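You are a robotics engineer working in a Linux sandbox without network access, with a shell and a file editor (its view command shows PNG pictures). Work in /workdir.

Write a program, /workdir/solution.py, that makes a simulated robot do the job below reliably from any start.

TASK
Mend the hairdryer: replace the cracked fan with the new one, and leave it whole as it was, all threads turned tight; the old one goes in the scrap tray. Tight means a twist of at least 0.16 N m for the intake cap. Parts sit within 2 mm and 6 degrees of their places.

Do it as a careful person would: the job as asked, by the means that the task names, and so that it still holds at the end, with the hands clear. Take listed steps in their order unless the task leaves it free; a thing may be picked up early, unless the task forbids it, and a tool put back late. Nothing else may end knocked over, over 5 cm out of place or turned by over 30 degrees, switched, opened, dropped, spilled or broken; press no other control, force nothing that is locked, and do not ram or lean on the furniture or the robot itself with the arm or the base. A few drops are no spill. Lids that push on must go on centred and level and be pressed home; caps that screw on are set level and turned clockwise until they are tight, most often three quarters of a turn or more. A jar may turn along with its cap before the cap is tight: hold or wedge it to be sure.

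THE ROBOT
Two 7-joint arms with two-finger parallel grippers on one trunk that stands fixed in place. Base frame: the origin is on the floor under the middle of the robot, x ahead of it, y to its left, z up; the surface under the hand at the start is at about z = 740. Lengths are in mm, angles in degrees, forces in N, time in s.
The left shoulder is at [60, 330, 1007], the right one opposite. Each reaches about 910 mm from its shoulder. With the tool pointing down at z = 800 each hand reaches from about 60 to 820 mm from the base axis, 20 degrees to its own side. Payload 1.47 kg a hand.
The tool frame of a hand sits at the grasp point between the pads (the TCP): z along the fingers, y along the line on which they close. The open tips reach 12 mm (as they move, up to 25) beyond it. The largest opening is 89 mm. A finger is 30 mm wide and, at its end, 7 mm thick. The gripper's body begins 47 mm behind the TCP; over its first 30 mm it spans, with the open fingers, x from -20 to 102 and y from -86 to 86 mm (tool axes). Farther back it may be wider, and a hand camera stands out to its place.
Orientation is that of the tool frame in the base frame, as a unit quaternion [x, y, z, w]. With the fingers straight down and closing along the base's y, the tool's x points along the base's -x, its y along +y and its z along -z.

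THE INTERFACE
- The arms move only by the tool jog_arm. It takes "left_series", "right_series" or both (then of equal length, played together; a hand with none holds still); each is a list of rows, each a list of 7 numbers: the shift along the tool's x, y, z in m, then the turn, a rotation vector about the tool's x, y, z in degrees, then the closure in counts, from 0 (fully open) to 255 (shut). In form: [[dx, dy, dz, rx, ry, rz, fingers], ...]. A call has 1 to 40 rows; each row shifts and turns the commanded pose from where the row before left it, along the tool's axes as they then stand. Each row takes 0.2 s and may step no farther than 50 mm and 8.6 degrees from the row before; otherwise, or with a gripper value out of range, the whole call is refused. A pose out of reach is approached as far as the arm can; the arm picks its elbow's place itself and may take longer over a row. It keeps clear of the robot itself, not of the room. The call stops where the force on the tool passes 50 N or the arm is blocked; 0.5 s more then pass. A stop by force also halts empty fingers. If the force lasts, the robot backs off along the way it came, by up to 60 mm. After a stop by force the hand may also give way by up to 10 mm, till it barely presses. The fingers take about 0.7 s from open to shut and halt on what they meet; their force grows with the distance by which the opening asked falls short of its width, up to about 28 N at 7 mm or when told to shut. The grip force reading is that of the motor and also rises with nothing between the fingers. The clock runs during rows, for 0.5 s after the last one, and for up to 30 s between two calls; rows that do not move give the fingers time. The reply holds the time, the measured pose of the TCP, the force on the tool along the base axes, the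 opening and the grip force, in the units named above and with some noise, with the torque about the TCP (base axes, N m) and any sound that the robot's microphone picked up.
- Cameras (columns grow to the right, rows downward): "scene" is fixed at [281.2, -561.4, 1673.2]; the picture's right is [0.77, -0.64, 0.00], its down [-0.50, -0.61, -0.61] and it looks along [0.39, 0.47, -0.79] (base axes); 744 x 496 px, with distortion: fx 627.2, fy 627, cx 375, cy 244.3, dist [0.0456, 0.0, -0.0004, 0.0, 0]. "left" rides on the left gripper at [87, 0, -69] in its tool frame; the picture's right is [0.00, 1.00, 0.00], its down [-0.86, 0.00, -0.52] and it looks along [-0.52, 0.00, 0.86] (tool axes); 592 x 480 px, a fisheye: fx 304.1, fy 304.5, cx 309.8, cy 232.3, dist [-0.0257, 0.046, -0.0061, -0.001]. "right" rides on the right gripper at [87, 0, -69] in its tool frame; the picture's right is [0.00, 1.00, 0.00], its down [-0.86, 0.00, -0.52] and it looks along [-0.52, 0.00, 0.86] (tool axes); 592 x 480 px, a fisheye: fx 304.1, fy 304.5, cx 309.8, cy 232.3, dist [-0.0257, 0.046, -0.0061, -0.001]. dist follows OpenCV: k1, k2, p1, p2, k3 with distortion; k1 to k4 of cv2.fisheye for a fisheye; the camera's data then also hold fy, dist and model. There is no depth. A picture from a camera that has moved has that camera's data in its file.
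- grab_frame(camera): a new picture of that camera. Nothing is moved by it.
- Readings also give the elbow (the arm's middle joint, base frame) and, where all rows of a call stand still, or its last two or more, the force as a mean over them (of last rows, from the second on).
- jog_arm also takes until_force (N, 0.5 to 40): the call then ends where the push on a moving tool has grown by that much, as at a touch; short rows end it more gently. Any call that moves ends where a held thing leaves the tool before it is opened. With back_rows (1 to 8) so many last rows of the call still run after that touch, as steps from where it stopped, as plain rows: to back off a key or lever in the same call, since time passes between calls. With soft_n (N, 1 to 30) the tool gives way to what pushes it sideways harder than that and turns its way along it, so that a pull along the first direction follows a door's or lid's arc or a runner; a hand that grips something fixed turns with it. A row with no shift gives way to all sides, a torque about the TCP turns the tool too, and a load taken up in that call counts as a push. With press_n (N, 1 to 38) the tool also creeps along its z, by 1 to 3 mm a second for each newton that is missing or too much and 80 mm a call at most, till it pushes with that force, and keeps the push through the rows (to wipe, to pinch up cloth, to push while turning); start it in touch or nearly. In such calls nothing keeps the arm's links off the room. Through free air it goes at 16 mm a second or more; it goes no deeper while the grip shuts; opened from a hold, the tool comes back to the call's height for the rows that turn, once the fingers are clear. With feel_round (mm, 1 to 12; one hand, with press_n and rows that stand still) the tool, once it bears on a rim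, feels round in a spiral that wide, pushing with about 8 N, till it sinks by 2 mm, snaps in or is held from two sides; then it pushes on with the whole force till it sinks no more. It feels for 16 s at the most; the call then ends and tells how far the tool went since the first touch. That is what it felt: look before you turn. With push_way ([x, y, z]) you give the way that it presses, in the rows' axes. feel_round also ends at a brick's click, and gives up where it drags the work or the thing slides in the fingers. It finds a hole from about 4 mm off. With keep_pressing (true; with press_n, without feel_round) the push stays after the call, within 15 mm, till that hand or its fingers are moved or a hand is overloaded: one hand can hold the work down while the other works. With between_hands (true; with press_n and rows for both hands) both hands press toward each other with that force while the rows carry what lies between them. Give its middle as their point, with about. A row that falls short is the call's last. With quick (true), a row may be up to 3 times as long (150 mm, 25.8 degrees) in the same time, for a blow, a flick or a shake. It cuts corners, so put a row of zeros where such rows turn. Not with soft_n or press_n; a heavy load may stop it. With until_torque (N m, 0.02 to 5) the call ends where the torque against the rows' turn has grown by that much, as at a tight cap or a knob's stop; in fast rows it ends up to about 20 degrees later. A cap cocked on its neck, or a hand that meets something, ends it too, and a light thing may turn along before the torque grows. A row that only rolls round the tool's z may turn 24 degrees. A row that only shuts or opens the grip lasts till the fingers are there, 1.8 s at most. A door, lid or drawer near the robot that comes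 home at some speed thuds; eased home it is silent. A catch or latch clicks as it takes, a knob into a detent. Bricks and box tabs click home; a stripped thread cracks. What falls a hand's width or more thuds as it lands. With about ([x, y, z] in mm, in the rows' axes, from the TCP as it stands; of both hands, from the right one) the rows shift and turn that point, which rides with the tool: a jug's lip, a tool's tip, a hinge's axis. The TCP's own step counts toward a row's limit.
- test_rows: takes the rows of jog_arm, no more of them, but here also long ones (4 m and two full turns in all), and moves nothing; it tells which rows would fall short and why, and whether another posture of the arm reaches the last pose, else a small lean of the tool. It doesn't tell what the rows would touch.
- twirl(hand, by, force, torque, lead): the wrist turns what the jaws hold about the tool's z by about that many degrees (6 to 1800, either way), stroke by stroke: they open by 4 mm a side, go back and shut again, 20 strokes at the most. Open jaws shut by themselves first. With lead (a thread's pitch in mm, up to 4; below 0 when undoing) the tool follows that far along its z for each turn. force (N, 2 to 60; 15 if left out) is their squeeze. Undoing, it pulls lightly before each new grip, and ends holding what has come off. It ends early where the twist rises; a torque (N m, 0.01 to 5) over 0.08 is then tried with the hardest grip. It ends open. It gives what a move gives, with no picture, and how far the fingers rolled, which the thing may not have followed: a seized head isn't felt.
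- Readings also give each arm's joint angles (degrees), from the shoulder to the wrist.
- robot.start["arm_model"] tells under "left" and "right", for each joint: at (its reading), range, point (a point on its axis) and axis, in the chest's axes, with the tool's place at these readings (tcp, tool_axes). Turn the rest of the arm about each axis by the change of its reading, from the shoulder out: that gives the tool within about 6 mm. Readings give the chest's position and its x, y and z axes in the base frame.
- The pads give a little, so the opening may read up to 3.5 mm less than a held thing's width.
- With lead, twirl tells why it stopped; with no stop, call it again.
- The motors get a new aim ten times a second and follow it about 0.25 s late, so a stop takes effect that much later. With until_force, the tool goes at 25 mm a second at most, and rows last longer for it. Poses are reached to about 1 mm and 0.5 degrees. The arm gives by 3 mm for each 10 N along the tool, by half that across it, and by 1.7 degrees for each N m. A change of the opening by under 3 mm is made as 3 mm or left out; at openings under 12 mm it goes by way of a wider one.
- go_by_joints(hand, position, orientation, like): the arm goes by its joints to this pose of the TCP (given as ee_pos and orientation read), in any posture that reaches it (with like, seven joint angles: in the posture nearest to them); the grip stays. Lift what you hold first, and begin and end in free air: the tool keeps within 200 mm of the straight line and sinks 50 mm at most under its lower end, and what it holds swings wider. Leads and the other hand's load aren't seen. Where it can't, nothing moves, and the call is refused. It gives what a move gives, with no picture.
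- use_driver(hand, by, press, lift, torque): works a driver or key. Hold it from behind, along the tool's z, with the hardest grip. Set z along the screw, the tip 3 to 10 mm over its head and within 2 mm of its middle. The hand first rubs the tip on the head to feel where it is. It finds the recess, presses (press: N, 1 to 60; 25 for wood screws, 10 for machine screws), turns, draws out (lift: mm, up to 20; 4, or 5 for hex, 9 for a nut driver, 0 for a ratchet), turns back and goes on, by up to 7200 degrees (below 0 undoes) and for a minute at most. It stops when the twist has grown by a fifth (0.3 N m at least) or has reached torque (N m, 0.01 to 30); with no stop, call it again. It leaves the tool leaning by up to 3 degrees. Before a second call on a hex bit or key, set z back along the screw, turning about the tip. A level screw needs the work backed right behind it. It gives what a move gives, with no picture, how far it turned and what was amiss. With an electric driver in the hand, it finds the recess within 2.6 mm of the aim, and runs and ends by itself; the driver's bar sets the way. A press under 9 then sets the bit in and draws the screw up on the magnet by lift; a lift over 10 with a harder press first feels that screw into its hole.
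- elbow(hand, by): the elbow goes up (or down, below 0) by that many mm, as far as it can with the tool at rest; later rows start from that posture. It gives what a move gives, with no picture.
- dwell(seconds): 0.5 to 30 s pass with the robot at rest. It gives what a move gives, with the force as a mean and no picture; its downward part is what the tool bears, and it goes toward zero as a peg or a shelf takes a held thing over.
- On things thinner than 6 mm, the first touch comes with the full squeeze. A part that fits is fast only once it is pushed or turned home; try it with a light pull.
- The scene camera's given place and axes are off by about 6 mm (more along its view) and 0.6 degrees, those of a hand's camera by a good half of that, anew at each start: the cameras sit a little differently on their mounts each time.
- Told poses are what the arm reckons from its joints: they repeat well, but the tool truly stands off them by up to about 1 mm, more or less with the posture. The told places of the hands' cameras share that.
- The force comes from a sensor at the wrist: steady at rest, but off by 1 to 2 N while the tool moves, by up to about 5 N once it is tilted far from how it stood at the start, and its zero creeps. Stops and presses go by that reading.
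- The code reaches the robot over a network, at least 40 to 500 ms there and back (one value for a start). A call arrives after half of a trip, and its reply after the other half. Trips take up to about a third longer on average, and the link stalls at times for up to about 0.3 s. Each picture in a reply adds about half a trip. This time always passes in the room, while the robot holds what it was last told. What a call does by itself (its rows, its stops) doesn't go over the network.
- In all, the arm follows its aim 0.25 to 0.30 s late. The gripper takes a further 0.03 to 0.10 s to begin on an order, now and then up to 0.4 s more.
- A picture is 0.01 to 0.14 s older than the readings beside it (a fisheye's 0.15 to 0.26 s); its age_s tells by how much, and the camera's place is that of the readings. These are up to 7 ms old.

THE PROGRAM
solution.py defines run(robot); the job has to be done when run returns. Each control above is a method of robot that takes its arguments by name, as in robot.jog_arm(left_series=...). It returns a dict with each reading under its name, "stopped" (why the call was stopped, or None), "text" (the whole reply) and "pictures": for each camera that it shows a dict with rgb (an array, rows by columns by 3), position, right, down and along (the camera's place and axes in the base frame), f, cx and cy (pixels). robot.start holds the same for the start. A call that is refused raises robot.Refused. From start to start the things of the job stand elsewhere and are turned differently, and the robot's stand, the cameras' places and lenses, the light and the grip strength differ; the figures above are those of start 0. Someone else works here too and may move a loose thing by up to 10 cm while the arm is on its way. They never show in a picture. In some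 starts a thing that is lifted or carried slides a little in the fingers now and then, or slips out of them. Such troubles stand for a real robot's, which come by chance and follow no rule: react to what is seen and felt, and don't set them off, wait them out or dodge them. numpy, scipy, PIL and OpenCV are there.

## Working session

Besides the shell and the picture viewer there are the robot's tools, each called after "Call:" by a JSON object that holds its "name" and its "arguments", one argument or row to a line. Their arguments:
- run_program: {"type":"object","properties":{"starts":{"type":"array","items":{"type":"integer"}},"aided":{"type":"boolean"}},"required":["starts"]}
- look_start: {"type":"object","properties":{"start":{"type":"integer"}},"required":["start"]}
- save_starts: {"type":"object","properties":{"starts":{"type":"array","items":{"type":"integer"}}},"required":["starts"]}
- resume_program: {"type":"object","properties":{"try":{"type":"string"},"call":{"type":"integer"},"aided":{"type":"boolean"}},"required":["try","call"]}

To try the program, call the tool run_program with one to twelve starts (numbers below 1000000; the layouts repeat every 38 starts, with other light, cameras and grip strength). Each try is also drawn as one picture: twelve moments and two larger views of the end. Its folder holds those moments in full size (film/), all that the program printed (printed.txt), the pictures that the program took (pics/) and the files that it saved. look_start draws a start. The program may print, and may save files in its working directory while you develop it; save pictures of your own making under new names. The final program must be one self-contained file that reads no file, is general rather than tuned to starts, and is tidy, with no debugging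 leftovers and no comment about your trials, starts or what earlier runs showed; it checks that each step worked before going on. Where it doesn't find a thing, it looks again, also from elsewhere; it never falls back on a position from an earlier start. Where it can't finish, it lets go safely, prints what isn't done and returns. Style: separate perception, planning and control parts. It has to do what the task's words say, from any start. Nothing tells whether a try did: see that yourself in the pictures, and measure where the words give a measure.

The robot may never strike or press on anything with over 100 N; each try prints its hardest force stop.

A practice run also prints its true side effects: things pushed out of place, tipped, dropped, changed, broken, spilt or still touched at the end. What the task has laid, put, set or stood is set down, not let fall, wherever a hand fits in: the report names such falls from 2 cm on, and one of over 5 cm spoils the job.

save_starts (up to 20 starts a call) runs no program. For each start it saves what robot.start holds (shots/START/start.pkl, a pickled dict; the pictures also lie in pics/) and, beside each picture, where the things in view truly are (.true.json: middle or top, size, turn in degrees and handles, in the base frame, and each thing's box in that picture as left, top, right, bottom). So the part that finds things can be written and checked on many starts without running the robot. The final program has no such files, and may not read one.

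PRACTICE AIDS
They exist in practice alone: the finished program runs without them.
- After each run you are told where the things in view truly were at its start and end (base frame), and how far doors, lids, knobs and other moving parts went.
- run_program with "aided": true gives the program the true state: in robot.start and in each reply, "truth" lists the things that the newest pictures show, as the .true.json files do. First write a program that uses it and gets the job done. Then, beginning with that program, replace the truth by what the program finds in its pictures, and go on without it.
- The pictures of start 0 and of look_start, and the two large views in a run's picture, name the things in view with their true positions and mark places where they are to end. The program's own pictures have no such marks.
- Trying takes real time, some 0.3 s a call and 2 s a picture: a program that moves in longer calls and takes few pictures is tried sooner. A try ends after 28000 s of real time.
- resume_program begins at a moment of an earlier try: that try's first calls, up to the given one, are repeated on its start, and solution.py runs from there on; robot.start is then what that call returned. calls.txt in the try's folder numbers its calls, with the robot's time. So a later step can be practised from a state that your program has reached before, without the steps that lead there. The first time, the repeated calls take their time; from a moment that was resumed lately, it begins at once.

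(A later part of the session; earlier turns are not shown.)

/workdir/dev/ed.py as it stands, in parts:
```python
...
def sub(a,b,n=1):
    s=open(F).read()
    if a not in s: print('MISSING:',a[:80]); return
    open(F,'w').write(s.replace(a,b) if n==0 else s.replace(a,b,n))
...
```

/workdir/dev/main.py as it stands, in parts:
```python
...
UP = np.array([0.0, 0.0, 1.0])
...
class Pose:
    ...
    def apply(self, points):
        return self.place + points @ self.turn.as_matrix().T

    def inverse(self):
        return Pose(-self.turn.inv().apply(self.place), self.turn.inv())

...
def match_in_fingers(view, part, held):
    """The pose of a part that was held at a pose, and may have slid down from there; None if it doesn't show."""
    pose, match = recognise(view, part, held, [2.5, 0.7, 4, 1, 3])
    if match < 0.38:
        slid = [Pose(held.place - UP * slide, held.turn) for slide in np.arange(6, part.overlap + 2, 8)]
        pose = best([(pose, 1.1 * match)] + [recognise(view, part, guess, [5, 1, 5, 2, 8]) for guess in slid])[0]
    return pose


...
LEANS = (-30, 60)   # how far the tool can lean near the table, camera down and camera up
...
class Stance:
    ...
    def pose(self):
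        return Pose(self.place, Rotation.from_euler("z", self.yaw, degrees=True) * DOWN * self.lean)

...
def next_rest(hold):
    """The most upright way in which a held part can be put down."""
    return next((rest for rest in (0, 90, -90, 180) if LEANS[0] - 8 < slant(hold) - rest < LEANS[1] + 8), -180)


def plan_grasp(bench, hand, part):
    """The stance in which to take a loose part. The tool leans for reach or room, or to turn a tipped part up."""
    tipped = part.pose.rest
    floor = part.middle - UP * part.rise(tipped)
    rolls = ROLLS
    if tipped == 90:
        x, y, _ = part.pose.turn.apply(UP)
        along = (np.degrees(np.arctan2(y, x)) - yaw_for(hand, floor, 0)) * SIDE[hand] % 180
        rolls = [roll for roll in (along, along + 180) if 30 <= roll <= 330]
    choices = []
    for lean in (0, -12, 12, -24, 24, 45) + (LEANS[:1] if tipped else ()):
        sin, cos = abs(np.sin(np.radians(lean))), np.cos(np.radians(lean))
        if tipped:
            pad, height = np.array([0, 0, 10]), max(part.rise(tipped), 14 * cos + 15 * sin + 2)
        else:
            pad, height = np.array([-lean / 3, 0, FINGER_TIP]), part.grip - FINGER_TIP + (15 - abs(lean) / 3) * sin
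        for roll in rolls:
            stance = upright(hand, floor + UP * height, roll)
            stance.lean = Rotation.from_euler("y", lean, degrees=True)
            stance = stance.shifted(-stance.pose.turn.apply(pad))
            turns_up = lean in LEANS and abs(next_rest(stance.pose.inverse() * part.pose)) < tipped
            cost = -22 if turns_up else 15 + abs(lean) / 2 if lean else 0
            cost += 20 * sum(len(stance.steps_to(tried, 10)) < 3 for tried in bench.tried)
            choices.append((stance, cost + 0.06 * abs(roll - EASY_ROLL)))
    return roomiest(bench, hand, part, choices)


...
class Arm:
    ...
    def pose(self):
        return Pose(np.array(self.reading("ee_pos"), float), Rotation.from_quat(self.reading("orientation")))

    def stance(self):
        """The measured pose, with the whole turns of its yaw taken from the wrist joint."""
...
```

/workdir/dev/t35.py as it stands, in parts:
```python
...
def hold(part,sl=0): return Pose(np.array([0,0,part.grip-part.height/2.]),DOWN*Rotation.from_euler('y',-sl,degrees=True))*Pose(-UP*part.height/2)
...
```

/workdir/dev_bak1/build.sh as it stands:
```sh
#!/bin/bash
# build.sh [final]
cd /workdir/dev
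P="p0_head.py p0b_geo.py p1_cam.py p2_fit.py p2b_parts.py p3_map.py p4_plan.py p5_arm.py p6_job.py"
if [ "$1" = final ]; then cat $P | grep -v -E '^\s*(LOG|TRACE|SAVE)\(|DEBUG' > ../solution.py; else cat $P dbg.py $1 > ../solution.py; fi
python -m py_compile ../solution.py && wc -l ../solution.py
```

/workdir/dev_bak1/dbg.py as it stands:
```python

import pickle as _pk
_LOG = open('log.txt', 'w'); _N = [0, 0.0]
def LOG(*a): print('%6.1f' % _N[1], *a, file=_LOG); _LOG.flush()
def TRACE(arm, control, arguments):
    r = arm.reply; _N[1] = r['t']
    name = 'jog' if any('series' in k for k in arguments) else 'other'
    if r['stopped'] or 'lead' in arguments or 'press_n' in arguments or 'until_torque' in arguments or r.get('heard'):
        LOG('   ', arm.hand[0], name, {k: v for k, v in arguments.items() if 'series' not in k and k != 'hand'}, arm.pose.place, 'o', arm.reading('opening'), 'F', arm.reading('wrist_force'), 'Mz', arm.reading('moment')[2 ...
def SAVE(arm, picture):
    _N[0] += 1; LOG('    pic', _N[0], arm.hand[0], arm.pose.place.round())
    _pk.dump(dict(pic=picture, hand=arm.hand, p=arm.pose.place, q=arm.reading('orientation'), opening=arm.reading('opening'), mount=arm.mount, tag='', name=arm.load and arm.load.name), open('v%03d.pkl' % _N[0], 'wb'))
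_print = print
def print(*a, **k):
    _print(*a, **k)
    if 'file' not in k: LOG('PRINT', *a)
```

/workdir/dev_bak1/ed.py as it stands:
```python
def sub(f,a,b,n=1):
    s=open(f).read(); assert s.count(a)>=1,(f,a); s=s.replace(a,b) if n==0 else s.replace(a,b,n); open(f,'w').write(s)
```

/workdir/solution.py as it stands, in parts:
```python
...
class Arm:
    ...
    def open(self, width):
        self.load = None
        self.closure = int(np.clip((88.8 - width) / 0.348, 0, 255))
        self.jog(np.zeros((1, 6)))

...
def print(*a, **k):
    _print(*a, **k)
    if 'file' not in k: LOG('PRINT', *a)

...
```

```bash
cd /workdir/dev; sed -n 860,1320p main.py; cat build.sh; cat inj.py
```

```text
    def shut(self):
        self.closure = 255
        self.jog(np.zeros((1, 6)))

    def tuck_elbow(self):
        """Raise the elbow if it has swung out sideways."""
        upper, whole = (point - shoulder(self.hand) for point in (np.array(self.reading("elbow")), self.pose.place))
        if abs(upper[0] * whole[1] - upper[1] * whole[0]) > 70 * np.hypot(*whole[:2]):
            self.call(self.robot.elbow, hand=self.hand, by=150)
            self.aim = self.stance()

    def sweep(self, way):
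        """A long move, in stretches, with the elbow kept up."""
        for first in range(0, len(way), 9):
            self.tuck_elbow()
            self.move(*way[first:first + 9])

    def look(self):
        picture = self.robot.grab_frame(camera=self.hand)["pictures"][self.hand]
        SAVE(self, picture)
        return View(picture, self.pose, self.reading("opening"), self.mount)


# ---------------------------------------------------------------------------
# Control: the job
# ---------------------------------------------------------------------------

class Repair:
    def __init__(self, robot):
        self.robot = robot
        self.arms = {hand: Arm(robot, hand) for hand in SIDE}
        self.cap = Part("intake cap", CAP, "dark", 55, TABLE + 125, TABLE + 190)
        self.guard = Part("fan guard", GUARD, "blue", 26, TABLE + 134, TABLE + 161)
        self.old_fan = Part("cracked fan", FAN, "dark", 26, TABLE + 139, TABLE + 159)
        self.new_fan = Part("new fan", FAN, "orange", 26, TABLE + 139, TABLE + 159)
        self.bench = None
        self.fitter = None   # the hand that works at the dryer
        self.busy = None     # the arm that is away from its rest

    def steps(self):
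        return [("find the dryer, the tray and the new fan", self.survey),
                ("unscrew the intake cap", lambda: self.transfer(self.cap, [self.fitter], self.park)),
                ("lift off the guard with its filters", lambda: self.transfer(self.guard, [self.fitter], self.park)),
                ("put the cracked fan in the scrap tray", self.scrap_old_fan),
                ("fit the new fan", lambda: self.transfer(self.new_fan, [self.fitter], self.refit)),
                ("refit the guard with its filters", lambda: self.transfer(self.guard, [self.fitter], self.refit)),
                ("screw the intake cap on tight", lambda: self.transfer(self.cap, [self.fitter], self.refit))]

    # Getting about

    def use(self, hand):
        """Bring a hand into play, after the other has gone to its rest."""
        if self.busy and self.busy.hand != hand:
            self.travel(self.busy, lookouts(self.busy.hand)[0])
        self.busy = self.arms[hand]
        return self.busy

    def travel(self, arm, goal):
        """Go to a stance over all that is in the way: high with an empty hand, low with a part."""
        chart, points = self.bench.heights(30), hull(arm.reading("opening"))
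        lowest = TABLE if arm.load else max(TABLE + 130, min(arm.aim.place[2], TABLE + 220))
        if arm.load:
            rim = circle(arm.load.width / 2, 8)
            points = np.vstack([points, arm.hold.apply(rim), arm.hold.apply(rim + UP * arm.load.height)])
            chart += max(0, arm.load.overlap - 15)   # room for it to slide in the fingers
        if len(arm.aim.at_height(0).steps_to(goal.at_height(0), 8)) < 2:
            arm.move(goal)
        else:
            arm.sweep(plan_route(chart, points, arm.aim, goal, lowest))

    # Looking

    def survey(self):
        """Overlook the table with both hands, calibrate their cameras and chart what is there."""
        for arm in self.arms.values():
            arm.sweep(arm.aim.steps_to(lookouts(arm.hand)[0], 30))
        views = []
        for shift in ((0, 0, 0), (-30, 30, 30)):
            for arm in self.arms.values():
                stances = [stance.shifted(shift) for stance in lookouts(arm.hand)]
                own = []
                for stance in stances:
                    arm.sweep(arm.aim.steps_to(stance, 30))
                    own.append(arm.look())
                arm.sweep(arm.aim.steps_to(stances[0], 30))
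                mount = calibrate(own)
                if mount is not None:
                    arm.mount = mount
                    views += own
            axis, tray = find_dryer(views, self.cap), find_tray(views)
            if axis is not None and tray is not None and all(arm.mount is not None for arm in self.arms.values()):
                break
        else:
            raise Stuck("the dryer, the tray or the table's grain can't be made out")
        self.bench = Bench(views, axis, tray, [self.cap, self.guard, self.old_fan, self.new_fan])
        self.fitter = min(SIDE, key=lambda hand: np.linalg.norm(axis - shoulder(hand)[:2]) - 8 * SIDE[hand])
        for part in (self.cap, self.guard, self.old_fan):
            part.pose = Pose(np.r_[axis, part.seat])
        found = best(match for view in views for match in self.bench.search(view, self.new_fan))[0]
        self.new_fan.pose = found or self.hunt(self.new_fan)
        self.new_fan.pose.place[2] = TABLE
        self.bench.erase(self.new_fan)

    def hunt(self, part):
        """Look for a part from where the hand is, then from all lookouts of both hands."""
        hands = sorted(SIDE, key=lambda hand: hand != (self.busy.hand if self.busy else self.fitter))
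        vantages = [(hands[0], self.arms[hands[0]].aim)]
        vantages += [(hand, stance) for hand in hands for stance in lookouts(hand)[::-1]]
        dismissed = []
        for hand, stance in vantages:
            arm = self.use(hand)
            self.travel(arm, stance)
            view = arm.look()
            matches = self.bench.search(view, part) + [self.match_on_dryer(view, part)]
            for guess, _ in sorted(filter(lambda match: match[0], matches), key=lambda match: -match[1]):
                part.pose = guess
                if self.bench.on_dryer(part):
                    return guess
                if sum(np.linalg.norm(part.middle - place) < 25 for place in dismissed) < 2:
                    dismissed.append(part.middle)
                    pose = self.inspect(part, hands)
                    if pose:
                        return pose
            part.pose = None
        raise Stuck(f"the {part.name} is nowhere to be seen")

    def inspect(self, part, hands):
        """Take a close look at what seems to be a part; returns how it lies if it is that."""
        hand, stance = plan_look(self.bench, hands, part)
        if not hand:
            return None
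        arm = self.use(hand)
        self.travel(arm, stance)
        pose, match = self.bench.identify(arm.look(), part, part.middle)
        LOG("inspect", part.name, pose and (pose.apply(UP * part.height / 2).round(), round(pose.tilt)), round(match, 2))
        return pose if match > 0.27 else None

    def seek_tray(self, arm):
        """Look for the tray from higher up, then from the hand's lookouts."""
        for stance in [arm.aim.shifted(UP * 130)] + lookouts(arm.hand):
            self.travel(arm, stance)
            tray = find_tray([arm.look()])
            if tray is not None:
                return tray
        raise Stuck("the scrap tray is nowhere to be seen")

    def match_on_dryer(self, view, part):
        """The pose and match of a part that sits on the dryer, home or not; None and 0 if it isn't there."""
        guesses = [Pose(np.r_[self.bench.axis, z]) for z in np.arange(part.seat, part.entry + 5, 10)]
        return best(recognise(view, part, guess, [0.7, 0.7, 4, 2, 2]) for guess in guesses)

    def sits_home(self, arm, part):
        """Whether a hand over the dryer sees a part level in its seat."""
        pose = recognise(arm.look(), part, Pose(np.r_[self.bench.axis, part.seat]), [1.5, 1.5, 3, 2, 2])[0]
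        LOG("seated", part.name, pose and ((pose.place - np.r_[self.bench.axis, part.seat]).round(1), round(pose.tilt, 1)))
        return bool(pose) and -2.5 < pose.place[2] - part.seat < 3 and pose.tilt < 5

    def take_bearings(self, arm, view, part):
        """Refine the camera's height and the dryer's axis on a part that is still in its seat; returns its pose."""
        pose = locate(view, part, Pose(np.r_[self.bench.axis, part.seat]), 4)[0]
        if pose:
            seen = fit(view, part.shape, pose, [1, 1, 1.5, 0, 0])[0]
            arm.mount[:3] += 0.5 * np.clip(part.seat - seen.place[2], -3, 3) * UP @ view.told_axes
            LOG("bearings", part.name, (seen.place - pose.place).round(1))
            view.set_mount(arm.mount)
            pose = fit(view, part.shape, pose, [1, 1, 0, 0, 0])[0]
            self.bench.axis = pose.place[:2]
        return pose

    def check_hold(self, arm):
        """Measure how the held part lies in the fingers; returns the view."""
        view = arm.look()
        pose = match_in_fingers(view, arm.load, arm.pose * arm.hold)
        if not pose:
            raise Mishap(f"the {arm.load.name} doesn't show in the fingers")
        change = (arm.pose * arm.hold).inverse() * pose
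        if change.tilt < 2 and abs(change.place[2]) < 2.2:
            # One view tells depth and tilt less well than the grasp did, so these are kept.
            pose = fit(view, arm.load.shape, arm.pose * arm.hold * Pose(change.place * [1, 1, 0]), [1, 0.5, 0, 0, 0])[0]
        arm.hold = arm.pose.inverse() * pose
        LOG("hold", arm.load.name, arm.hold.place.round(1), round(Pose(0, arm.hold.turn * DOWN).tilt, 1))
        return view

    # Taking parts

    def take(self, part, hands):
        """Take a part with one of these hands if that can be done, else with the other."""
        if self.bench.on_dryer(part):
            above = np.r_[self.bench.axis, part.entry + part.grip + 30]
            hand = next((hand for hand in hands if reaches(hand, upright(hand, above))), self.fitter)
            self.take_off(self.use(hand), part)
        else:
            plans = {hand: plan_grasp(self.bench, hand, part) for hand in SIDE}
            hand = max(SIDE, key=lambda hand: plans[hand][1] + 14 * (hand in hands))
            if not plans[hand][0]:
                raise Mishap(f"neither hand can get at the {part.name}")
            LOG("grasp", part.name, hand, part.pose.place.round(1), "yaw", round(plans[hand][0].yaw), "merit", round(plans[hand][1], 1))
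            self.pick_up(self.use(hand), part, plans[hand][0])

    def grip(self, arm, part):
        arm.shut()
        if abs(arm.reading("opening") - part.width) > 5:
            raise Mishap(f"the fingers didn't close on the {part.name}")
        self.note_hold(arm, part)

    def note_hold(self, arm, part):
        """Enter a part as held: the fingers have centred it between them."""
        turn = DOWN * Rotation.from_euler("y", -slant(arm.aim.pose.inverse() * part.pose), degrees=True)
        middle = Pose(arm.pose.inverse().apply(part.middle) * [1, 0, 1], turn)
        arm.load, arm.hold = part, middle * Pose(-UP * part.height / 2)
        part.pose, part.handled = None, True

    def pick_up(self, arm, part, grasp):
        """Come down on a loose part in stages, making sure at each that it is still there."""
        self.bench.tried.append(grasp)
        arm.open(part.gape)
        over = part.top - grasp.place[2] + FINGER_TIP
        self.travel(arm, grasp.shifted(UP * (over + 50)))
        for lift in (over + 7, 0, None):
            before, view = part.middle, arm.look()
            part.pose = locate(view, part, part.pose, 4)[0] or recognise(view, part, part.pose, [4, 4, 2, 5, 5])[0]
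            if not part.pose or np.linalg.norm(part.middle - before) > (15 if lift else 5):
                raise Mishap(f"the {part.name} has moved")
            grasp = grasp.shifted(part.middle - before)
            if lift is not None and arm.feel(grasp.shifted(UP * lift), 6) and arm.miss(grasp.shifted(UP * lift)) > 6:
                raise Mishap(f"the hand met something beside the {part.name}")
        self.grip(arm, part)
        arm.move(arm.aim.shifted(UP * 30), step=10)
        self.check_hold(arm)

    def take_off(self, arm, part):
        """Draw a part straight up off the dryer; the cap is unscrewed first."""
        arm.open(part.gape)
        self.travel(arm, upright(arm.hand, np.r_[self.bench.axis, part.pose.place[2] + part.height + 50]))
        view = arm.look()
        if part.handled:
            part.pose = self.match_on_dryer(view, part)[0]
        else:
            part.pose = self.take_bearings(arm, view, part)
        if not part.pose:
            raise Mishap(f"the {part.name} doesn't show on the dryer")
        grasp = upright(arm.hand, np.r_[self.bench.axis, part.pose.place[2] + part.grip])
        arm.move(grasp.shifted(UP * (part.height - part.grip + 30)), step=15)
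        if arm.feel(grasp, 6) and arm.pose.place[2] > grasp.place[2] + 4:
            raise Mishap(f"the fingers met something beside the {part.name}")
        self.grip(arm, part)
        if part is self.cap:
            self.unscrew(arm)
        if arm.feel(arm.aim.at_height(part.entry + part.grip + 14), 15):
            arm.open(part.gape)
            raise Mishap(f"the {part.name} is caught")
        self.check_hold(arm)

    def unscrew(self, arm):
        arm.load = None
        if not any("come off" in arm.twirl(by=-900, lead=-3) for _ in range(3)):
            raise Mishap("the cap didn't come off its thread")
        self.cap.pose = Pose(arm.pose.place - UP * self.cap.grip)
        self.note_hold(arm, self.cap)

    # Putting parts

    def set_down(self, arm, place, roll):
        """Rest the held part on a floor, by touch, and let go."""
        part, goal = arm.load, arm.placing(place, roll)
        arm.move(goal.at_height(max(goal.place[2] + 25, arm.aim.place[2] - 30)), step=15)
        if not arm.feel(goal.shifted(-10 * UP), 3):
            raise Mishap(f"the {part.name} met no floor")
        LOG("set down", part.name, (arm.pose * arm.hold).place.round(1), (arm.pose * arm.hold).rest)
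        if arm.pose.place[2] > goal.place[2] + 18:
            self.bench.fixed[distances(place) < part.width] = TABLE + 40
            raise Mishap(f"something is in the way under the {part.name}")
        arm.open(part.width + 22)
        part.pose = goal.pose * arm.hold
        arm.move(arm.aim.at_height(part.top + 65), step=15)
        part.pose = locate(arm.look(), part, part.pose, 3)[0]
        if not part.pose:
            raise Mishap(f"the {part.name} doesn't show where it was put")

    def carry_over(self, arm, places, height):
        """Carry the held part to this height over one of these places; returns that place and the wrist's roll."""
        plan = plan_set_down(self.bench, arm.hand, arm.load, arm.hold, places)
        if not plan:
            raise Mishap(f"the hand has no room to set the {arm.load.name} down")
        place, roll = plan
        LOG("spot", place, roll, [i for i, p in enumerate(places) if p is place])
        self.travel(arm, arm.placing(place + UP * height, roll))
        return plan

    def stand_aside(self, arm, hands, near):
        spots = free_spots(self.bench, hands, near, 120 if abs(slant(arm.hold)) < GREAT_LEAN else 180)
        spot, roll = self.carry_over(arm, spots, 20 + arm.load.overlap)
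        with suppress(Mishap):
            self.check_hold(arm)
        self.set_down(arm, spot, roll)

    def park(self, arm):
        self.stand_aside(arm, [arm.hand], self.bench.axis + [-80, 170 * SIDE[arm.hand]])

    def scrap_old_fan(self):
        hands = [hand for hand in SIDE if reaches(hand, upright(hand, np.r_[self.bench.tray, TABLE + 120]))]
        if not hands:
            raise Stuck("the scrap tray is out of reach")
        self.transfer(self.old_fan, hands, self.scrap)

    def scrap(self, arm):
        """Set the held part down in the tray, once the tray is seen to be under it."""
        for _ in range(3):
            spot, roll = self.carry_over(arm, [self.bench.floor(self.bench.tray)], 45)
            tray = find_tray([self.check_hold(arm)])
            self.bench.tray = self.seek_tray(arm) if tray is None else tray
            if tray is not None and np.linalg.norm(tray - spot[:2]) < 20:
                return self.set_down(arm, spot, roll)
        raise Mishap("the scrap tray doesn't stay in place")

    def refit(self, arm):
        """Lower the held part into its place on the dryer, and check that it sits there."""
        part = arm.load
        stance = lambda z: arm.placing(np.r_[self.bench.axis, z], EASY_ROLL)
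        hover = part.entry + (28 if part is self.new_fan else 18)
        aside = (arm.aim.place - stance(hover).place) * [1, 1, 0]
        self.travel(arm, stance(hover).shifted(aside * 90 / max(90, np.linalg.norm(aside))))
        self.check_hold(arm)
        self.travel(arm, stance(hover))
        view = self.check_hold(arm)
        if part is self.new_fan:
            motor, match = fit(view, MOTOR, Pose(np.r_[self.bench.axis, part.seat - 0.5]), [1.5, 1.5, 0, 0, 0])
            LOG("motor", motor.place.round(1), self.bench.axis.round(1), round(match, 2))
            if match > 0.2:
                self.bench.axis = motor.place[:2]
        arm.move(stance(part.entry + 5), step=8)
        self.check_hold(arm)
        arm.move(stance(part.entry + 3))
        rest, play = (part.seat + 6, 9) if part is self.cap else (part.seat, 2.5)
        proud = lambda: (arm.pose * arm.hold).place[2] - rest
        arm.feel(stance(rest - 10), 4)
        LOG("touch", part.name, round(proud(), 1))
        for search in ({}, {"feel_round": 4}, {"feel_round": 5}):
            if proud() > play:
                arm.press(**search)
                LOG("pressed", part.name, round(proud(), 1))
            if proud() > play:
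                arm.feel(arm.aim.shifted(-UP * (proud() + 10)), 3)
                LOG("pressed", part.name, round(proud(), 1))
        if proud() > play:
            self.check_hold(arm)
        if proud() > play:
            raise Mishap(f"the {part.name} stopped {proud():.0f} mm short of its place")
        part.pose = Pose(np.r_[self.bench.axis, rest])
        if part is self.cap:
            self.screw_on(arm)
        arm.open(part.gape)
        arm.move(arm.aim.at_height(part.seat + part.height + 45), step=15)
        arm.move(upright(arm.hand, arm.aim.place))
        if not self.sits_home(arm, part):
            raise Mishap(f"the {part.name} doesn't sit home")
        part.pose = Pose(np.r_[self.bench.axis, part.seat])

    def screw_on(self, arm):
        """Run the cap down its thread, then turn it slowly till the wrist reads the twist wanted."""
        arm.load = None
        for _ in range(3):
            arm.twirl(by=900, lead=3, torque=0.25)
            arm.open(self.cap.gape)
            arm.move(upright(arm.hand, np.r_[self.bench.axis, self.cap.seat + self.cap.grip], 90))
            arm.shut()
            if arm.tighten(HOME) >= TIGHT:
                return
        raise Mishap("the cap doesn't get tight")

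    # Seeing a step through

    def transfer(self, part, hands, deliver):
        """Take a part and deliver it with one of these hands.

        It is put down and taken anew after a mishap, or if it is in the wrong hand or lies askew in the right one.
        """
        for attempt in range(12):
            try:
                if self.busy and self.busy.load:
                    self.stand_aside(self.busy, {self.busy.hand, hands[0]}, self.busy.pose.place)
                    if deliver == self.park:
                        return
                part.pose = part.pose or self.hunt(part)
                if attempt > 3 and deliver == self.scrap and self.bench.in_tray(part.middle):
                    return
                if attempt and deliver == self.refit and not self.bench.on_dryer(part):
                    self.check_beneath(part)
                self.take(part, hands)
                arm = self.busy
                if arm.hand in hands and (deliver != self.refit or abs(slant(arm.hold)) < 8):
                    return deliver(arm)
            except Mishap as mishap:
                print(f"Trying again: {mishap}.")
                self.draw_back(part)
        raise Stuck(f"the {part.name} couldn't be handled")

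    def check_beneath(self, part):
        """Make sure that what was fitted before this part is still on the dryer; if not, fit it again."""
        beneath = {self.guard: self.new_fan, self.cap: self.guard}.get(part)
        if beneath:
            arm = self.use(self.fitter)
            self.travel(arm, upright(arm.hand, np.r_[self.bench.axis, beneath.seat + beneath.height + 50]))
            if not self.sits_home(arm, beneath):
                beneath.pose = None
                self.transfer(beneath, [self.fitter], self.refit)

    def draw_back(self, part):
        """After a mishap: rise clear and let things come to rest. A part that isn't held counts as lost."""
        arm = self.busy
        with suppress(Mishap):
            if not arm.load:
                arm.open(part.gape)
            near_dryer = np.linalg.norm(arm.aim.place[:2] - self.bench.axis) < 40
            height = part.entry + part.grip + 25 if near_dryer else TABLE + (110 if arm.load else 200)
            arm.move(arm.aim.at_height(max(height, arm.aim.place[2])), step=15)
            arm.call(self.robot.dwell, seconds=1.5)
        part.pose = None

    def withdraw(self):
        """Stand anything still held on the table, and take the working hand back to its rest."""
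        arm = self.busy
        for _ in range(3):
            with suppress(Mishap):
                if arm.load:
                    self.park(arm)
                return self.travel(arm, lookouts(arm.hand)[0])


def run(robot):
    repair = Repair(robot)
    steps = repair.steps()
    try:
        while steps:
            steps[0][1]()
            LOG("DONE", steps[0][0])
            steps.pop(0)
        print("The new fan is in, the cap is tight and the cracked fan is in the scrap tray.")
    except (Stuck, Mishap) as trouble:
        print(f"Stopped: {trouble}. Not done: {'; '.join(name for name, _ in steps)}.")
    if repair.busy:
        repair.withdraw()
#!/bin/bash
# build.sh [final | extra.py]
cd /workdir/dev
if [ "$1" = final ]; then grep -v -E '^\s*(LOG|TRACE|SAVE)\(|DEBUG' main.py > ../solution.py; else cat main.py dbg.py $1 > ../solution.py; fi
python -m py_compile ../solution.py && wc -l ../solution.py

# practice only: let the load go at a random moment of a carry, to exercise the recovery
import random as _rn, inspect as _ins
_jog = Arm.jog; _R = [None]; _CNT = {}; _PEND = [None]
PROB, MAXN, ONLY, TIP = 1.0, 1, ("new fan", "cracked fan"), 2
def _jog2(self, rows, **options):
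    if _R[0] is None: _R[0] = _rn.Random(int(abs(self.robot.start['pictures']['left']['cx'] * 1000) + self.robot.start['left_ee_pos'][0] * 10))
    fr = [f.function for f in _ins.stack(0)]
    if self.load and 'sweep' in fr and len(rows) > 4 and (not ONLY or self.load.name in ONLY):
        key = (self.load.name, 'refit' in fr)
        if _CNT.get(key, 0) < MAXN and _R[0].random() < PROB:
            k = _R[0].randrange(3, len(rows) - 1) if TIP < 2 else 3
            p = self.pose
            for r in rows[:k]: p = p * Pose(np.array(r[:3]) * 1000, Rotation.from_rotvec(r[3:6], degrees=True))
            if np.linalg.norm(p.place[:2] - _JOB[0].bench.axis) > (75 if TIP < 2 else 100):
                _CNT[key] = _CNT.get(key, 0) + 1
                wide = int((88.8 - self.load.width - 14) / 0.348)
                full = [[*map(float, r), 255 if i < k - 1 else wide] for i, r in enumerate(rows[:k + 1])] + [[0, 0, 0, 0, 0, 0, wide]] * 4 + [[0, 0, 0, 0, 0, 0, 255]] * 5
                if TIP:
                    a = _R[0].uniform(0, 6.28); w = _R[0].uniform(3, 8)
                    turn = [w * np.cos(a), w * np.sin(a), 0]
                    full = [[*map(float, r), 255] for r in rows[:k]] + [[0, 0, 0, *turn, 255]] * 3 + [[0, 0, 0, 0, 0, 0, wide]] * 4 + [[0, 0, 0, *[-t for t in turn], 255]] * 3 + [[0, 0, 0, 0, 0, 0, 255]] * 3
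                if TIP == 2:
                    n = _R[0].randrange(4, 9); up = max(0, 870 - p.place[2]) / 5000
                    out = p.place[:2] - shoulder(self.hand)[:2]; w = p.turn.inv().apply(np.r_[out / np.linalg.norm(out), 0]) * 8 * -SIDE[self.hand]
                    full = [[*map(float, r), 255] for r in rows[:min(k, 3)]] + [[0, 0, -up, 0, 0, 0, 255]] * 5 + [[0, 0, 0, *w, 255]] * n + [[0, 0, 0, 0, 0, 0, wide]] * 4 + [[0, 0, 0, *-w, 255]] * n + [[0, 0, 0, 0, 0, 0, 255]] * 3
                    full = [[float(x) for x in r[:6]] + [r[6]] for r in full]
                name = self.load.name; _PEND[0] = name
                LOG('INJECT', name, p.place.round())
                try:
                    return self.call(self.robot.jog_arm, **{f"{self.hand}_series": full})
                finally:
                    self.aim = self.stance()
    return _jog(self, rows, **options)
Arm.jog = _jog2
_JOB = [None]; _init = Repair.__init__
def _init2(self, robot): _JOB[0] = self; _init(self, robot)
Repair.__init__ = _init2
def _look(self):
    r = self.robot.grab_frame(camera=self.hand); picture = r["pictures"][self.hand]
    SAVE(self, picture)
    _pk.dump(r.get('truth'), open('t%03d.pkl' % _N[0], 'wb'))
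    if _PEND[0] and r.get('truth'):
        T = [t for t in r['truth'] if t['name'] == _PEND[0] or (_PEND[0] == 'fan guard' and t['name'] in ('lint screen', 'air filter'))]
        if T: LOG('LANDED', *[(t['name'], t['centre'], t['tilt']) for t in T]); _PEND[0] = None
    return View(picture, self.pose, self.reading("opening"), self.mount)
Arm.look = _look
```

```bash
cd /workdir/dev; cp main.py main_pre_lean.py; cat > e_lean.py <<'EOF'
import sys; sys.path.insert(0,'/workdir/dev')
from ed import *
sub('''            turns_up = lean in LEANS and abs(next_rest(stance.pose.inverse() * part.pose)) < tipped
            cost = -22 if turns_up else 15 + abs(lean) / 2 if lean else 0
''','''            hold = stance.pose.inverse() * part.pose
            turns_up = lean in LEANS and abs(next_rest(hold)) < tipped
            cost = -22 if turns_up else 15 + abs(lean) / 2 if lean else 0
            cost += 60 * abs(hold.turn.apply(UP)[1])   # a part that leans toward a finger would be pinched askew
''')
sub('np.arange(6, part.overlap + 2, 8)','np.arange(-6, part.overlap + 2, 8)')
EOF
cat ed.py; python e_lean.py; diff main.py main_pre_lean.py; cat t36.py
```

```text
F='/workdir/dev/main.py'
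def sub(a,b,n=1):
    s=open(F).read()
    if a not in s: print('MISSING:',a[:80]); return
    open(F,'w').write(s.replace(a,b) if n==0 else s.replace(a,b,n))
def span(a,b,new):
    s=open(F).read()
    if a not in s or b not in s[s.index(a):]: print('MISSING:',a[:60],b[:60]); return
    i=s.index(a); j=s.index(b,i); open(F,'w').write(s[:i]+new+s[j:])
373c373
<         slid = [Pose(held.place - UP * slide, held.turn) for slide in np.arange(-6, part.overlap + 2, 8)]
---
>         slid = [Pose(held.place - UP * slide, held.turn) for slide in np.arange(6, part.overlap + 2, 8)]
687,688c687
<             hold = stance.pose.inverse() * part.pose
<             turns_up = lean in LEANS and abs(next_rest(hold)) < tipped
---
>             turns_up = lean in LEANS and abs(next_rest(stance.pose.inverse() * part.pose)) < tipped
690d688
<             cost += 60 * abs(hold.turn.apply(UP)[1])   # a part that leans toward a finger would be pinched askew
from t35 import *
import collections
rng=np.random.default_rng(int(sys.argv[1])); recs=list(pickle.load(open('benches.pkl','rb')).values())
def held(part,stance):
    turn = DOWN * Rotation.from_euler("y", -slant(stance.pose.inverse() * part.pose), degrees=True)
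    middle = Pose(stance.pose.inverse().apply(part.middle) * [1, 0, 1], turn)
    return middle * Pose(-UP * part.height / 2)
for it in range(int(sys.argv[2])):
    B=mk(recs[rng.integers(len(recs))]); cap,guard,old,new=B.parts
    f=min(SIDE,key=lambda hand: np.linalg.norm(B.axis-shoulder(hand)[:2])-8*SIDE[hand])
    part=B.parts[rng.choice([0,2,3])]
    for p in (cap,guard):
        p.pose=None; p.pose=Pose(free_spots(B,[f],B.axis+[-80,170*SIDE[f]],120)[0])
    if part is not old: old.pose=Pose(B.floor(B.tray))
    part.pose=None; H=B.heights(part.height/2+12 if part is cap else 22)
    while True:
        xy=B.axis+[-70,0]+rng.normal(0,[80,130])
        if at(H,xy)<=TABLE: break
    rest=rng.choice([0,90,180]); part.pose=part.resting(np.r_[xy,TABLE],rest,rng.uniform(0,360)); hands=['right'] if part is old else [f]
    out=[part.name[:3],(xy-B.axis).round().astype(int).tolist(),rest]
    for k in range(6):
        plans={h:plan_grasp(B,h,part) for h in SIDE}; h=max(SIDE,key=lambda h:plans[h][1]+14*(h in hands))
        if not plans[h][0]: out.append('NOGRASP'); break
        B.tried.append(plans[h][0]); ho=held(part,plans[h][0]); part.pose=None; sl=slant(ho); out.append(f'{h[0]}{sl:.0f}')
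        if h in hands and part is old:
            pl=plan_set_down(B,h,part,ho,[B.floor(B.tray)])
            if pl: out.append('tray'); break
            out.append('NOTRAY')
        elif h in hands and abs(sl)<8: out.append('fit'); break
        S=free_spots(B,{h,hands[0]},plans[h][0].place,120 if abs(sl)<26 else 180); pl=plan_set_down(B,h,part,ho,S)
        if not pl: out.append('NOROOM'); break
        st=placing(h,part,ho,*pl); lo=st.pose.apply(hull(part.gape))[:,2].min()-TABLE
        out.append(f"(#{[i for i,s in enumerate(S) if s is pl[0]][0]} lift{max(0,-lo):.0f} m{roomiest(B,h,part,[(st.shifted(UP*max(0,-lo)),0)])[1]:.0f})")
        part.pose=st.pose*ho
    else: out.append('LOOP')
    print(*out,flush=True)
```

```bash
cd /workdir/dev; ./build.sh inj.py; cat rep.py | head -50; ls /workdir | head -30
```

```text
1367 ../solution.py
import sys,glob,re
import numpy as np
for d in sorted(glob.glob(f'/workdir/runs/{sys.argv[1]}_start*'),key=lambda d:int(d.split('start')[1])):
    T=open(d+'/log.txt').read(); L=T.splitlines(); out=[]
    tw=[l.split()[-1] for l in L if ' twist ' in l and 'rose' not in l]
    for l in L:
        w=l.split()
        if w[1] in('touch','pressed') and (abs(float(w[-1]))>1 or w[1]=='pressed'): out.append(f'{w[1][0]}{w[-2][0]}{float(w[-1]):.0f}')
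        if w[1]=='grasp' and float(w[-1])<10: out.append('['+w[3][:3]+' m'+w[-1]+']')
    S=[s.split(',')[2].strip() for s in re.findall(r'seated .*?array\(\[(.*?)\]',T)]
    print(d.split('_')[-1][5:],' '.join(out),'S',*S,'tw',len(tw),*tw[-1:])
__pycache__
dev
dev_bak1
pics
runs
shots
solution.py
start0
```

Call:
{"name": "run_program", "arguments": {
  "starts": [50,51,52,53,54,55,56,57,58,59],
  "aided": true
}}

```text
start 50: the program ran to its end; ended at 440 s after 186 calls; force stops 0; side effects: hd fan on the floor; picture: runs/045_start50/film.png
truly, at the start (base frame, mm): new fan middle [530.0, 155.0, 751.0], turned -168.0 degrees; intake cap middle [655.0, 50.0, 901.0], turned -90.0 degrees; scrap top [675.0, -260.0, 744.0], turned -90.0 degrees; sediment cartridge middle [405.0, 50.0, 782.0], turned -101.0 degrees
truly, at the end (base frame, mm): fan guard middle [481.0, 354.0, 766.0], turned -61.0 degrees; lint screen middle [481.0, 354.0, 776.0], turned -61.0 degrees; air filter middle [481.0, 354.0, 788.0], turned -61.0 degrees; intake cap middle [606.0, 269.0, 776.0], turned 109.0 degrees; cracked fan middle [679.0, -228.0, 757.0], turned -146.0 degrees; scrap top [675.0, -260.0, 744.0], turned -90.0 degrees; scrap tray middle [675.0, -260.0, 754.0], turned -90.0 degrees
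Trying again: the cracked fan slipped out of the fingers.
Trying again: the cracked fan doesn't show where it was put.
Trying again: the new fan slipped out of the fingers.
Stopped: the new fan is nowhere to be seen. Not done: fit the new fan; refit the guard with its filters; screw the intake cap on tight.

start 51: the program ran to its end; ended at 691 s after 280 calls; force stops 0; side effects: none; picture: runs/045_start51/film.png
truly, at the start (base frame, mm): new fan middle [611.0, 256.0, 751.0], turned 7.0 degrees; intake cap middle [655.0, 100.0, 901.0], turned -90.0 degrees; scrap top [675.0, -210.0, 744.0], turned -90.0 degrees; sediment cartridge middle [405.0, 100.0, 782.0], turned -101.0 degrees
truly, at the end (base frame, mm): intake cap middle [655.0, 100.0, 901.0], turned 89.0 degrees; cracked fan middle [680.0, -210.0, 755.0], turned -141.0 degrees; scrap top [675.0, -210.0, 744.0], turned -90.0 degrees; scrap tray middle [675.0, -210.0, 754.0], turned -90.0 degrees; sediment cartridge middle [405.0, 100.0, 782.0], turned -101.0 degrees
Trying again: the cracked fan slipped out of the fingers.
Trying again: the new fan slipped out of the fingers.
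Trying again: the new fan slipped out of the fingers.
The new fan is in, the cap is tight and the cracked fan is in the scrap tray.

start 52: the program ran to its end; ended at 413 s after 154 calls; force stops 0; side effects: none; picture: runs/045_start52/film.png
truly, at the start (base frame, mm): new fan middle [552.0, 385.0, 751.0], turned -13.0 degrees; intake cap middle [605.0, 150.0, 901.0], turned -90.0 degrees; scrap top [625.0, -160.0, 744.0], turned -90.0 degrees; sediment cartridge middle [355.0, 150.0, 782.0], turned -101.0 degrees
truly, at the end (base frame, mm): new fan middle [552.0, 385.0, 751.0], turned -13.0 degrees; fan guard middle [480.0, 290.0, 766.0], turned -77.0 degrees; lint screen middle [480.0, 290.0, 776.0], turned -77.0 degrees; air filter middle [480.0, 290.0, 788.0], turned -77.0 degrees; intake cap middle [685.0, 335.0, 776.0], turned 109.0 degrees; cracked fan middle [527.0, -110.0, 759.0], turned -6.0 degrees; scrap top [625.0, -160.0, 744.0], turned -90.0 degrees; sediment cartridge middle [355.0, 150.0, 782.0], turned -101.0 degrees; scrap tray middle [625.0, -160.0, 754.0], turned -90.0 degrees
Trying again: the cracked fan slipped out of the fingers.
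Trying again: neither hand can get at the cracked fan.
Trying again: neither hand can get at the cracked fan.
Trying again: neither hand can get at the cracked fan.
Trying again: neither hand can get at the cracked fan.
Trying again: neither hand can get at the cracked fan.
Trying again: neither hand can get at the cracked fan.
Trying again: neither hand can get at the cracked fan.
Trying again: neither hand can get at the cracked fan.
Trying again: neither hand can get at the cracked fan.
Trying again: neither hand can get at the cracked fan.
Stopped: the cracked fan couldn't be handled. Not done: put the cracked fan in the scrap tray; fit the new fan; refit the guard with its filters; screw the intake cap on tight.

start 53: the program ran to its end; ended at 571 s after 230 calls; force stops 0; side effects: none; picture: runs/045_start53/film.png
truly, at the start (base frame, mm): new fan middle [584.0, 191.0, 751.0], turned -55.0 degrees; intake cap middle [655.0, 100.0, 901.0], turned -90.0 degrees; scrap top [675.0, -210.0, 744.0], turned -90.0 degrees; sediment cartridge middle [405.0, 100.0, 782.0], turned -101.0 degrees
truly, at the end (base frame, mm): intake cap middle [655.0, 100.0, 901.0], turned 88.0 degrees; cracked fan middle [679.0, -209.0, 755.0], turned -42.0 degrees; scrap top [675.0, -210.0, 744.0], turned -90.0 degrees; scrap tray middle [675.0, -210.0, 754.0], turned -90.0 degrees; sediment cartridge middle [405.0, 100.0, 782.0], turned -101.0 degrees
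Trying again: the cracked fan slipped out of the fingers.
Trying again: the cracked fan doesn't show on the dryer.
Trying again: the new fan slipped out of the fingers.
The new fan is in, the cap is tight and the cracked fan is in the scrap tray.

start 54: the program ran to its end; ended at 655 s after 241 calls; force stops 0; side effects: none; picture: runs/045_start54/film.png
truly, at the start (base frame, mm): new fan middle [514.0, 86.0, 751.0], turned 173.0 degrees; intake cap middle [655.0, 50.0, 901.0], turned -90.0 degrees; scrap top [675.0, -260.0, 744.0], turned -90.0 degrees; sediment cartridge middle [405.0, 50.0, 782.0], turned -101.0 degrees
truly, at the end (base frame, mm): new fan middle [441.0, 40.0, 759.0], turned 175.0 degrees; fan guard middle [700.0, 295.0, 766.0], turned -68.0 degrees; lint screen middle [700.0, 294.0, 776.0], turned -68.0 degrees; air filter middle [700.0, 294.0, 788.0], turned -68.0 degrees; intake cap middle [565.0, 229.0, 776.0], turned 108.0 degrees; cracked fan middle [676.0, -261.0, 755.0], turned -174.0 degrees; scrap top [676.0, -260.0, 744.0], turned -90.0 degrees; scrap tray middle [676.0, -260.0, 754.0], turned -90.0 degrees
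Trying again: the cracked fan slipped out of the fingers.
Trying again: the cracked fan slipped out of the fingers.
Trying again: the new fan has moved.
Trying again: the new fan slipped out of the fingers.
Trying again: neither hand can get at the new fan.
Trying again: neither hand can get at the new fan.
Trying again: neither hand can get at the new fan.
Trying again: neither hand can get at the new fan.
Trying again: neither hand can get at the new fan.
Trying again: neither hand can get at the new fan.
Trying again: neither hand can get at the new fan.
Trying again: neither hand can get at the new fan.
Trying again: neither hand can get at the new fan.
Trying again: neither hand can get at the new fan.
Stopped: the new fan couldn't be handled. Not done: fit the new fan; refit the guard with its filters; screw the intake cap on tight.

start 55: the program ran to its end; ended at 592 s after 222 calls; force stops 0; side effects: none; picture: runs/045_start55/film.png
truly, at the start (base frame, mm): new fan middle [663.0, 261.0, 751.0], turned 1.0 degrees; intake cap middle [605.0, 50.0, 901.0], turned -90.0 degrees; scrap top [625.0, -260.0, 744.0], turned -90.0 degrees; sediment cartridge middle [355.0, 50.0, 782.0], turned -101.0 degrees
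truly, at the end (base frame, mm): intake cap middle [605.0, 50.0, 901.0], turned 90.0 degrees; cracked fan middle [626.0, -261.0, 755.0], turned 67.0 degrees; scrap top [626.0, -260.0, 744.0], turned -90.0 degrees; scrap tray middle [626.0, -260.0, 754.0], turned -90.0 degrees
Trying again: the cracked fan slipped out of the fingers.
Trying again: the new fan slipped out of the fingers.
The new fan is in, the cap is tight and the cracked fan is in the scrap tray.

start 56: the program ran to its end; ended at 556 s after 174 calls; force stops 0; side effects: none; picture: runs/045_start56/film.png
truly, at the start (base frame, mm): new fan middle [613.0, 252.0, 751.0], turned 112.0 degrees; intake cap middle [605.0, 50.0, 901.0], turned -90.0 degrees; scrap top [625.0, -260.0, 744.0], turned -90.0 degrees; sediment cartridge middle [355.0, 50.0, 782.0], turned -101.0 degrees
truly, at the end (base frame, mm): new fan middle [613.0, 252.0, 751.0], turned 112.0 degrees; fan guard middle [526.0, 365.0, 766.0], turned -58.0 degrees; lint screen middle [526.0, 365.0, 776.0], turned -58.0 degrees; air filter middle [526.0, 365.0, 788.0], turned -58.0 degrees; intake cap middle [475.0, 219.0, 776.0], turned 103.0 degrees; cracked fan middle [729.0, -100.0, 761.0], turned -88.0 degrees; scrap top [625.0, -260.0, 744.0], turned -90.0 degrees; scrap tray middle [625.0, -260.0, 754.0], turned -90.0 degrees
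Trying again: the cracked fan slipped out of the fingers.
Trying again: neither hand can get at the cracked fan.
Trying again: neither hand can get at the cracked fan.
Trying again: neither hand can get at the cracked fan.
Trying again: neither hand can get at the cracked fan.
Trying again: neither hand can get at the cracked fan.
Trying again: neither hand can get at the cracked fan.
Trying again: neither hand can get at the cracked fan.
Trying again: neither hand can get at the cracked fan.
Trying again: neither hand can get at the cracked fan.
Trying again: neither hand can get at the cracked fan.
Trying again: neither hand can get at the cracked fan.
Stopped: the cracked fan couldn't be handled. Not done: put the cracked fan in the scrap tray; fit the new fan; refit the guard with its filters; screw the intake cap on tight.

start 57: the program ran to its end; ended at 400 s after 160 calls; force stops 0; side effects: none; picture: runs/045_start57/film.png
truly, at the start (base frame, mm): new fan middle [548.0, 215.0, 751.0], turned 134.0 degrees; intake cap middle [605.0, 100.0, 901.0], turned -90.0 degrees; scrap top [625.0, -210.0, 744.0], turned -90.0 degrees; sediment cartridge middle [355.0, 100.0, 782.0], turned -101.0 degrees; scrap tray middle [625.0, -210.0, 754.0], turned -90.0 degrees
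truly, at the end (base frame, mm): new fan middle [488.0, 83.0, 753.0], turned -85.0 degrees; fan guard middle [651.0, 308.0, 766.0], turned -69.0 degrees; lint screen middle [651.0, 308.0, 776.0], turned -69.0 degrees; air filter middle [651.0, 308.0, 788.0], turned -69.0 degrees; intake cap middle [505.0, 349.0, 776.0], turned 115.0 degrees; cracked fan middle [630.0, -210.0, 755.0], turned -60.0 degrees; scrap top [625.0, -210.0, 744.0], turned -90.0 degrees; scrap tray middle [625.0, -210.0, 754.0], turned -90.0 degrees; sediment cartridge middle [355.0, 100.0, 782.0], turned -101.0 degrees
Trying again: the cracked fan slipped out of the fingers.
Trying again: the new fan slipped out of the fingers.
Stopped: the new fan is nowhere to be seen. Not done: fit the new fan; refit the guard with its filters; screw the intake cap on tight.

start 58: the program ran to its end; ended at 393 s after 138 calls; force stops 0; side effects: hd fan old on the floor; picture: runs/045_start58/film.png
truly, at the start (base frame, mm): new fan middle [585.0, 227.0, 751.0], turned 129.0 degrees; intake cap middle [655.0, 100.0, 901.0], turned -90.0 degrees; scrap top [675.0, -210.0, 744.0], turned -90.0 degrees; sediment cartridge middle [405.0, 100.0, 782.0], turned -101.0 degrees
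truly, at the end (base frame, mm): new fan middle [585.0, 227.0, 751.0], turned 129.0 degrees; fan guard middle [465.0, 210.0, 766.0], turned -100.0 degrees; lint screen middle [465.0, 210.0, 776.0], turned -100.0 degrees; air filter middle [465.0, 210.0, 788.0], turned -100.0 degrees; intake cap middle [551.0, 360.0, 776.0], turned 114.0 degrees; scrap top [675.0, -210.0, 744.0], turned -90.0 degrees; scrap tray middle [675.0, -210.0, 754.0], turned -90.0 degrees; sediment cartridge middle [405.0, 100.0, 782.0], turned -101.0 degrees
Trying again: the cracked fan slipped out of the fingers.
Trying again: the cracked fan doesn't show on the dryer.
Stopped: the cracked fan is nowhere to be seen. Not done: put the cracked fan in the scrap tray; fit the new fan; refit the guard with its filters; screw the intake cap on tight.

start 59: the program ran to its end; ended at 577 s after 219 calls; force stops 0; side effects: none; picture: runs/045_start59/film.png
truly, at the start (base frame, mm): new fan middle [498.0, 76.0, 751.0], turned 73.0 degrees; intake cap middle [605.0, 100.0, 901.0], turned -90.0 degrees; scrap top [625.0, -210.0, 744.0], turned -90.0 degrees; sediment cartridge middle [355.0, 100.0, 782.0], turned -101.0 degrees
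truly, at the end (base frame, mm): intake cap middle [605.0, 100.0, 901.0], turned 89.0 degrees; cracked fan middle [630.0, -211.0, 755.0], turned 101.0 degrees; scrap top [625.0, -210.0, 744.0], turned -90.0 degrees; scrap tray middle [625.0, -210.0, 754.0], turned -90.0 degrees; sediment cartridge middle [355.0, 100.0, 782.0], turned -101.0 degrees
Trying again: the cracked fan slipped out of the fingers.
Trying again: the new fan slipped out of the fingers.
The new fan is in, the cap is tight and the cracked fan is in the scrap tray.
```

```bash
cd /workdir/dev; ./build.sh final; awk 'length>120{print FILENAME": "FNR}' ../solution.py; grep -n -E 'LOG|DEBUG|TRACE|SAVE|open\(.*["'"'"']|pickle' ../solution.py; cat > lint.py <<'EOF'
import ast,sys
src=open('/workdir/solution.py').read(); t=ast.parse(src)
names=[n.id for n in ast.walk(t) if isinstance(n,ast.Name) and isinstance(n.ctx,ast.Load)]+[n.attr for n in ast.walk(t) if isinstance(n,ast.Attribute) and isinstance(n.ctx,ast.Load)]
for n in ast.walk(t):
    if isinstance(n,(ast.FunctionDef,ast.ClassDef)) and n.name not in names and not n.name.startswith('__') and n.name!='run': print('unused def',n.name)
    if isinstance(n,ast.FunctionDef):
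        st={x.id for x in ast.walk(n) if isinstance(x,ast.Name) and isinstance(x.ctx,ast.Store)}|{a.arg for a in n.args.args}
        ld={x.id for x in ast.walk(n) if isinstance(x,ast.Name) and isinstance(x.ctx,ast.Load)}
        for v in st-ld-{'_','self'}: print('unused var',n.name,v)
for n in t.body:
    if isinstance(n,ast.Assign):
        for x in n.targets:
            if isinstance(x,ast.Name) and x.id not in names: print('unused const',x.id)
import builtins
defined={x.id for x in ast.walk(t) if isinstance(x,ast.Name) and isinstance(x.ctx,ast.Store)}|{n.name for n in ast.walk(t) if isinstance(n,(ast.FunctionDef,ast.ClassDef))}|{a.arg for n in ast.walk(t) if isinstance(n,ast.arguments) for a in n.args+n.kwonlyargs+[x for x in (n.vararg,n.kwarg) if x]}|{(a.asname or a.name) for n in ast.walk(t) if isinstance(n,(ast.Import,ast.ImportFrom)) for a in n.names}|{n.name for n in ast.walk(t) if isinstance(n,ast.ExceptHandler)}|set(dir(builtins))
print('undefined',{n.id for n in ast.walk(t) if isinstance(n,ast.Name)}-defined)
EOF
python lint.py; sed -n 15,30p ../solution.py
```

```text
1283 ../solution.py
undefined set()

TABLE = 740.0
TIGHT = 0.24   # N m that the wrist has to read on the cap: the 0.16 asked for, and a margin
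HOME = 0.34    # N m at which the hand stops turning the cap
TRAY_SIZE = (150.0, 120.0)
UP = np.array([0.0, 0.0, 1.0])
DOWN = Rotation.from_quat([0, 1, 0, 0])    # the tool, pointing down
CAMERA_AT = np.array([86.7, 0.0, -69.7])   # in the tool's frame
FINGER_TIP = 24                            # how far the tips reach beyond the TCP round a part


@dataclass
class Pose:
    """A place and an orientation."""
    place: np.ndarray
    turn: Rotation = field(default_factory=Rotation.identity)
```

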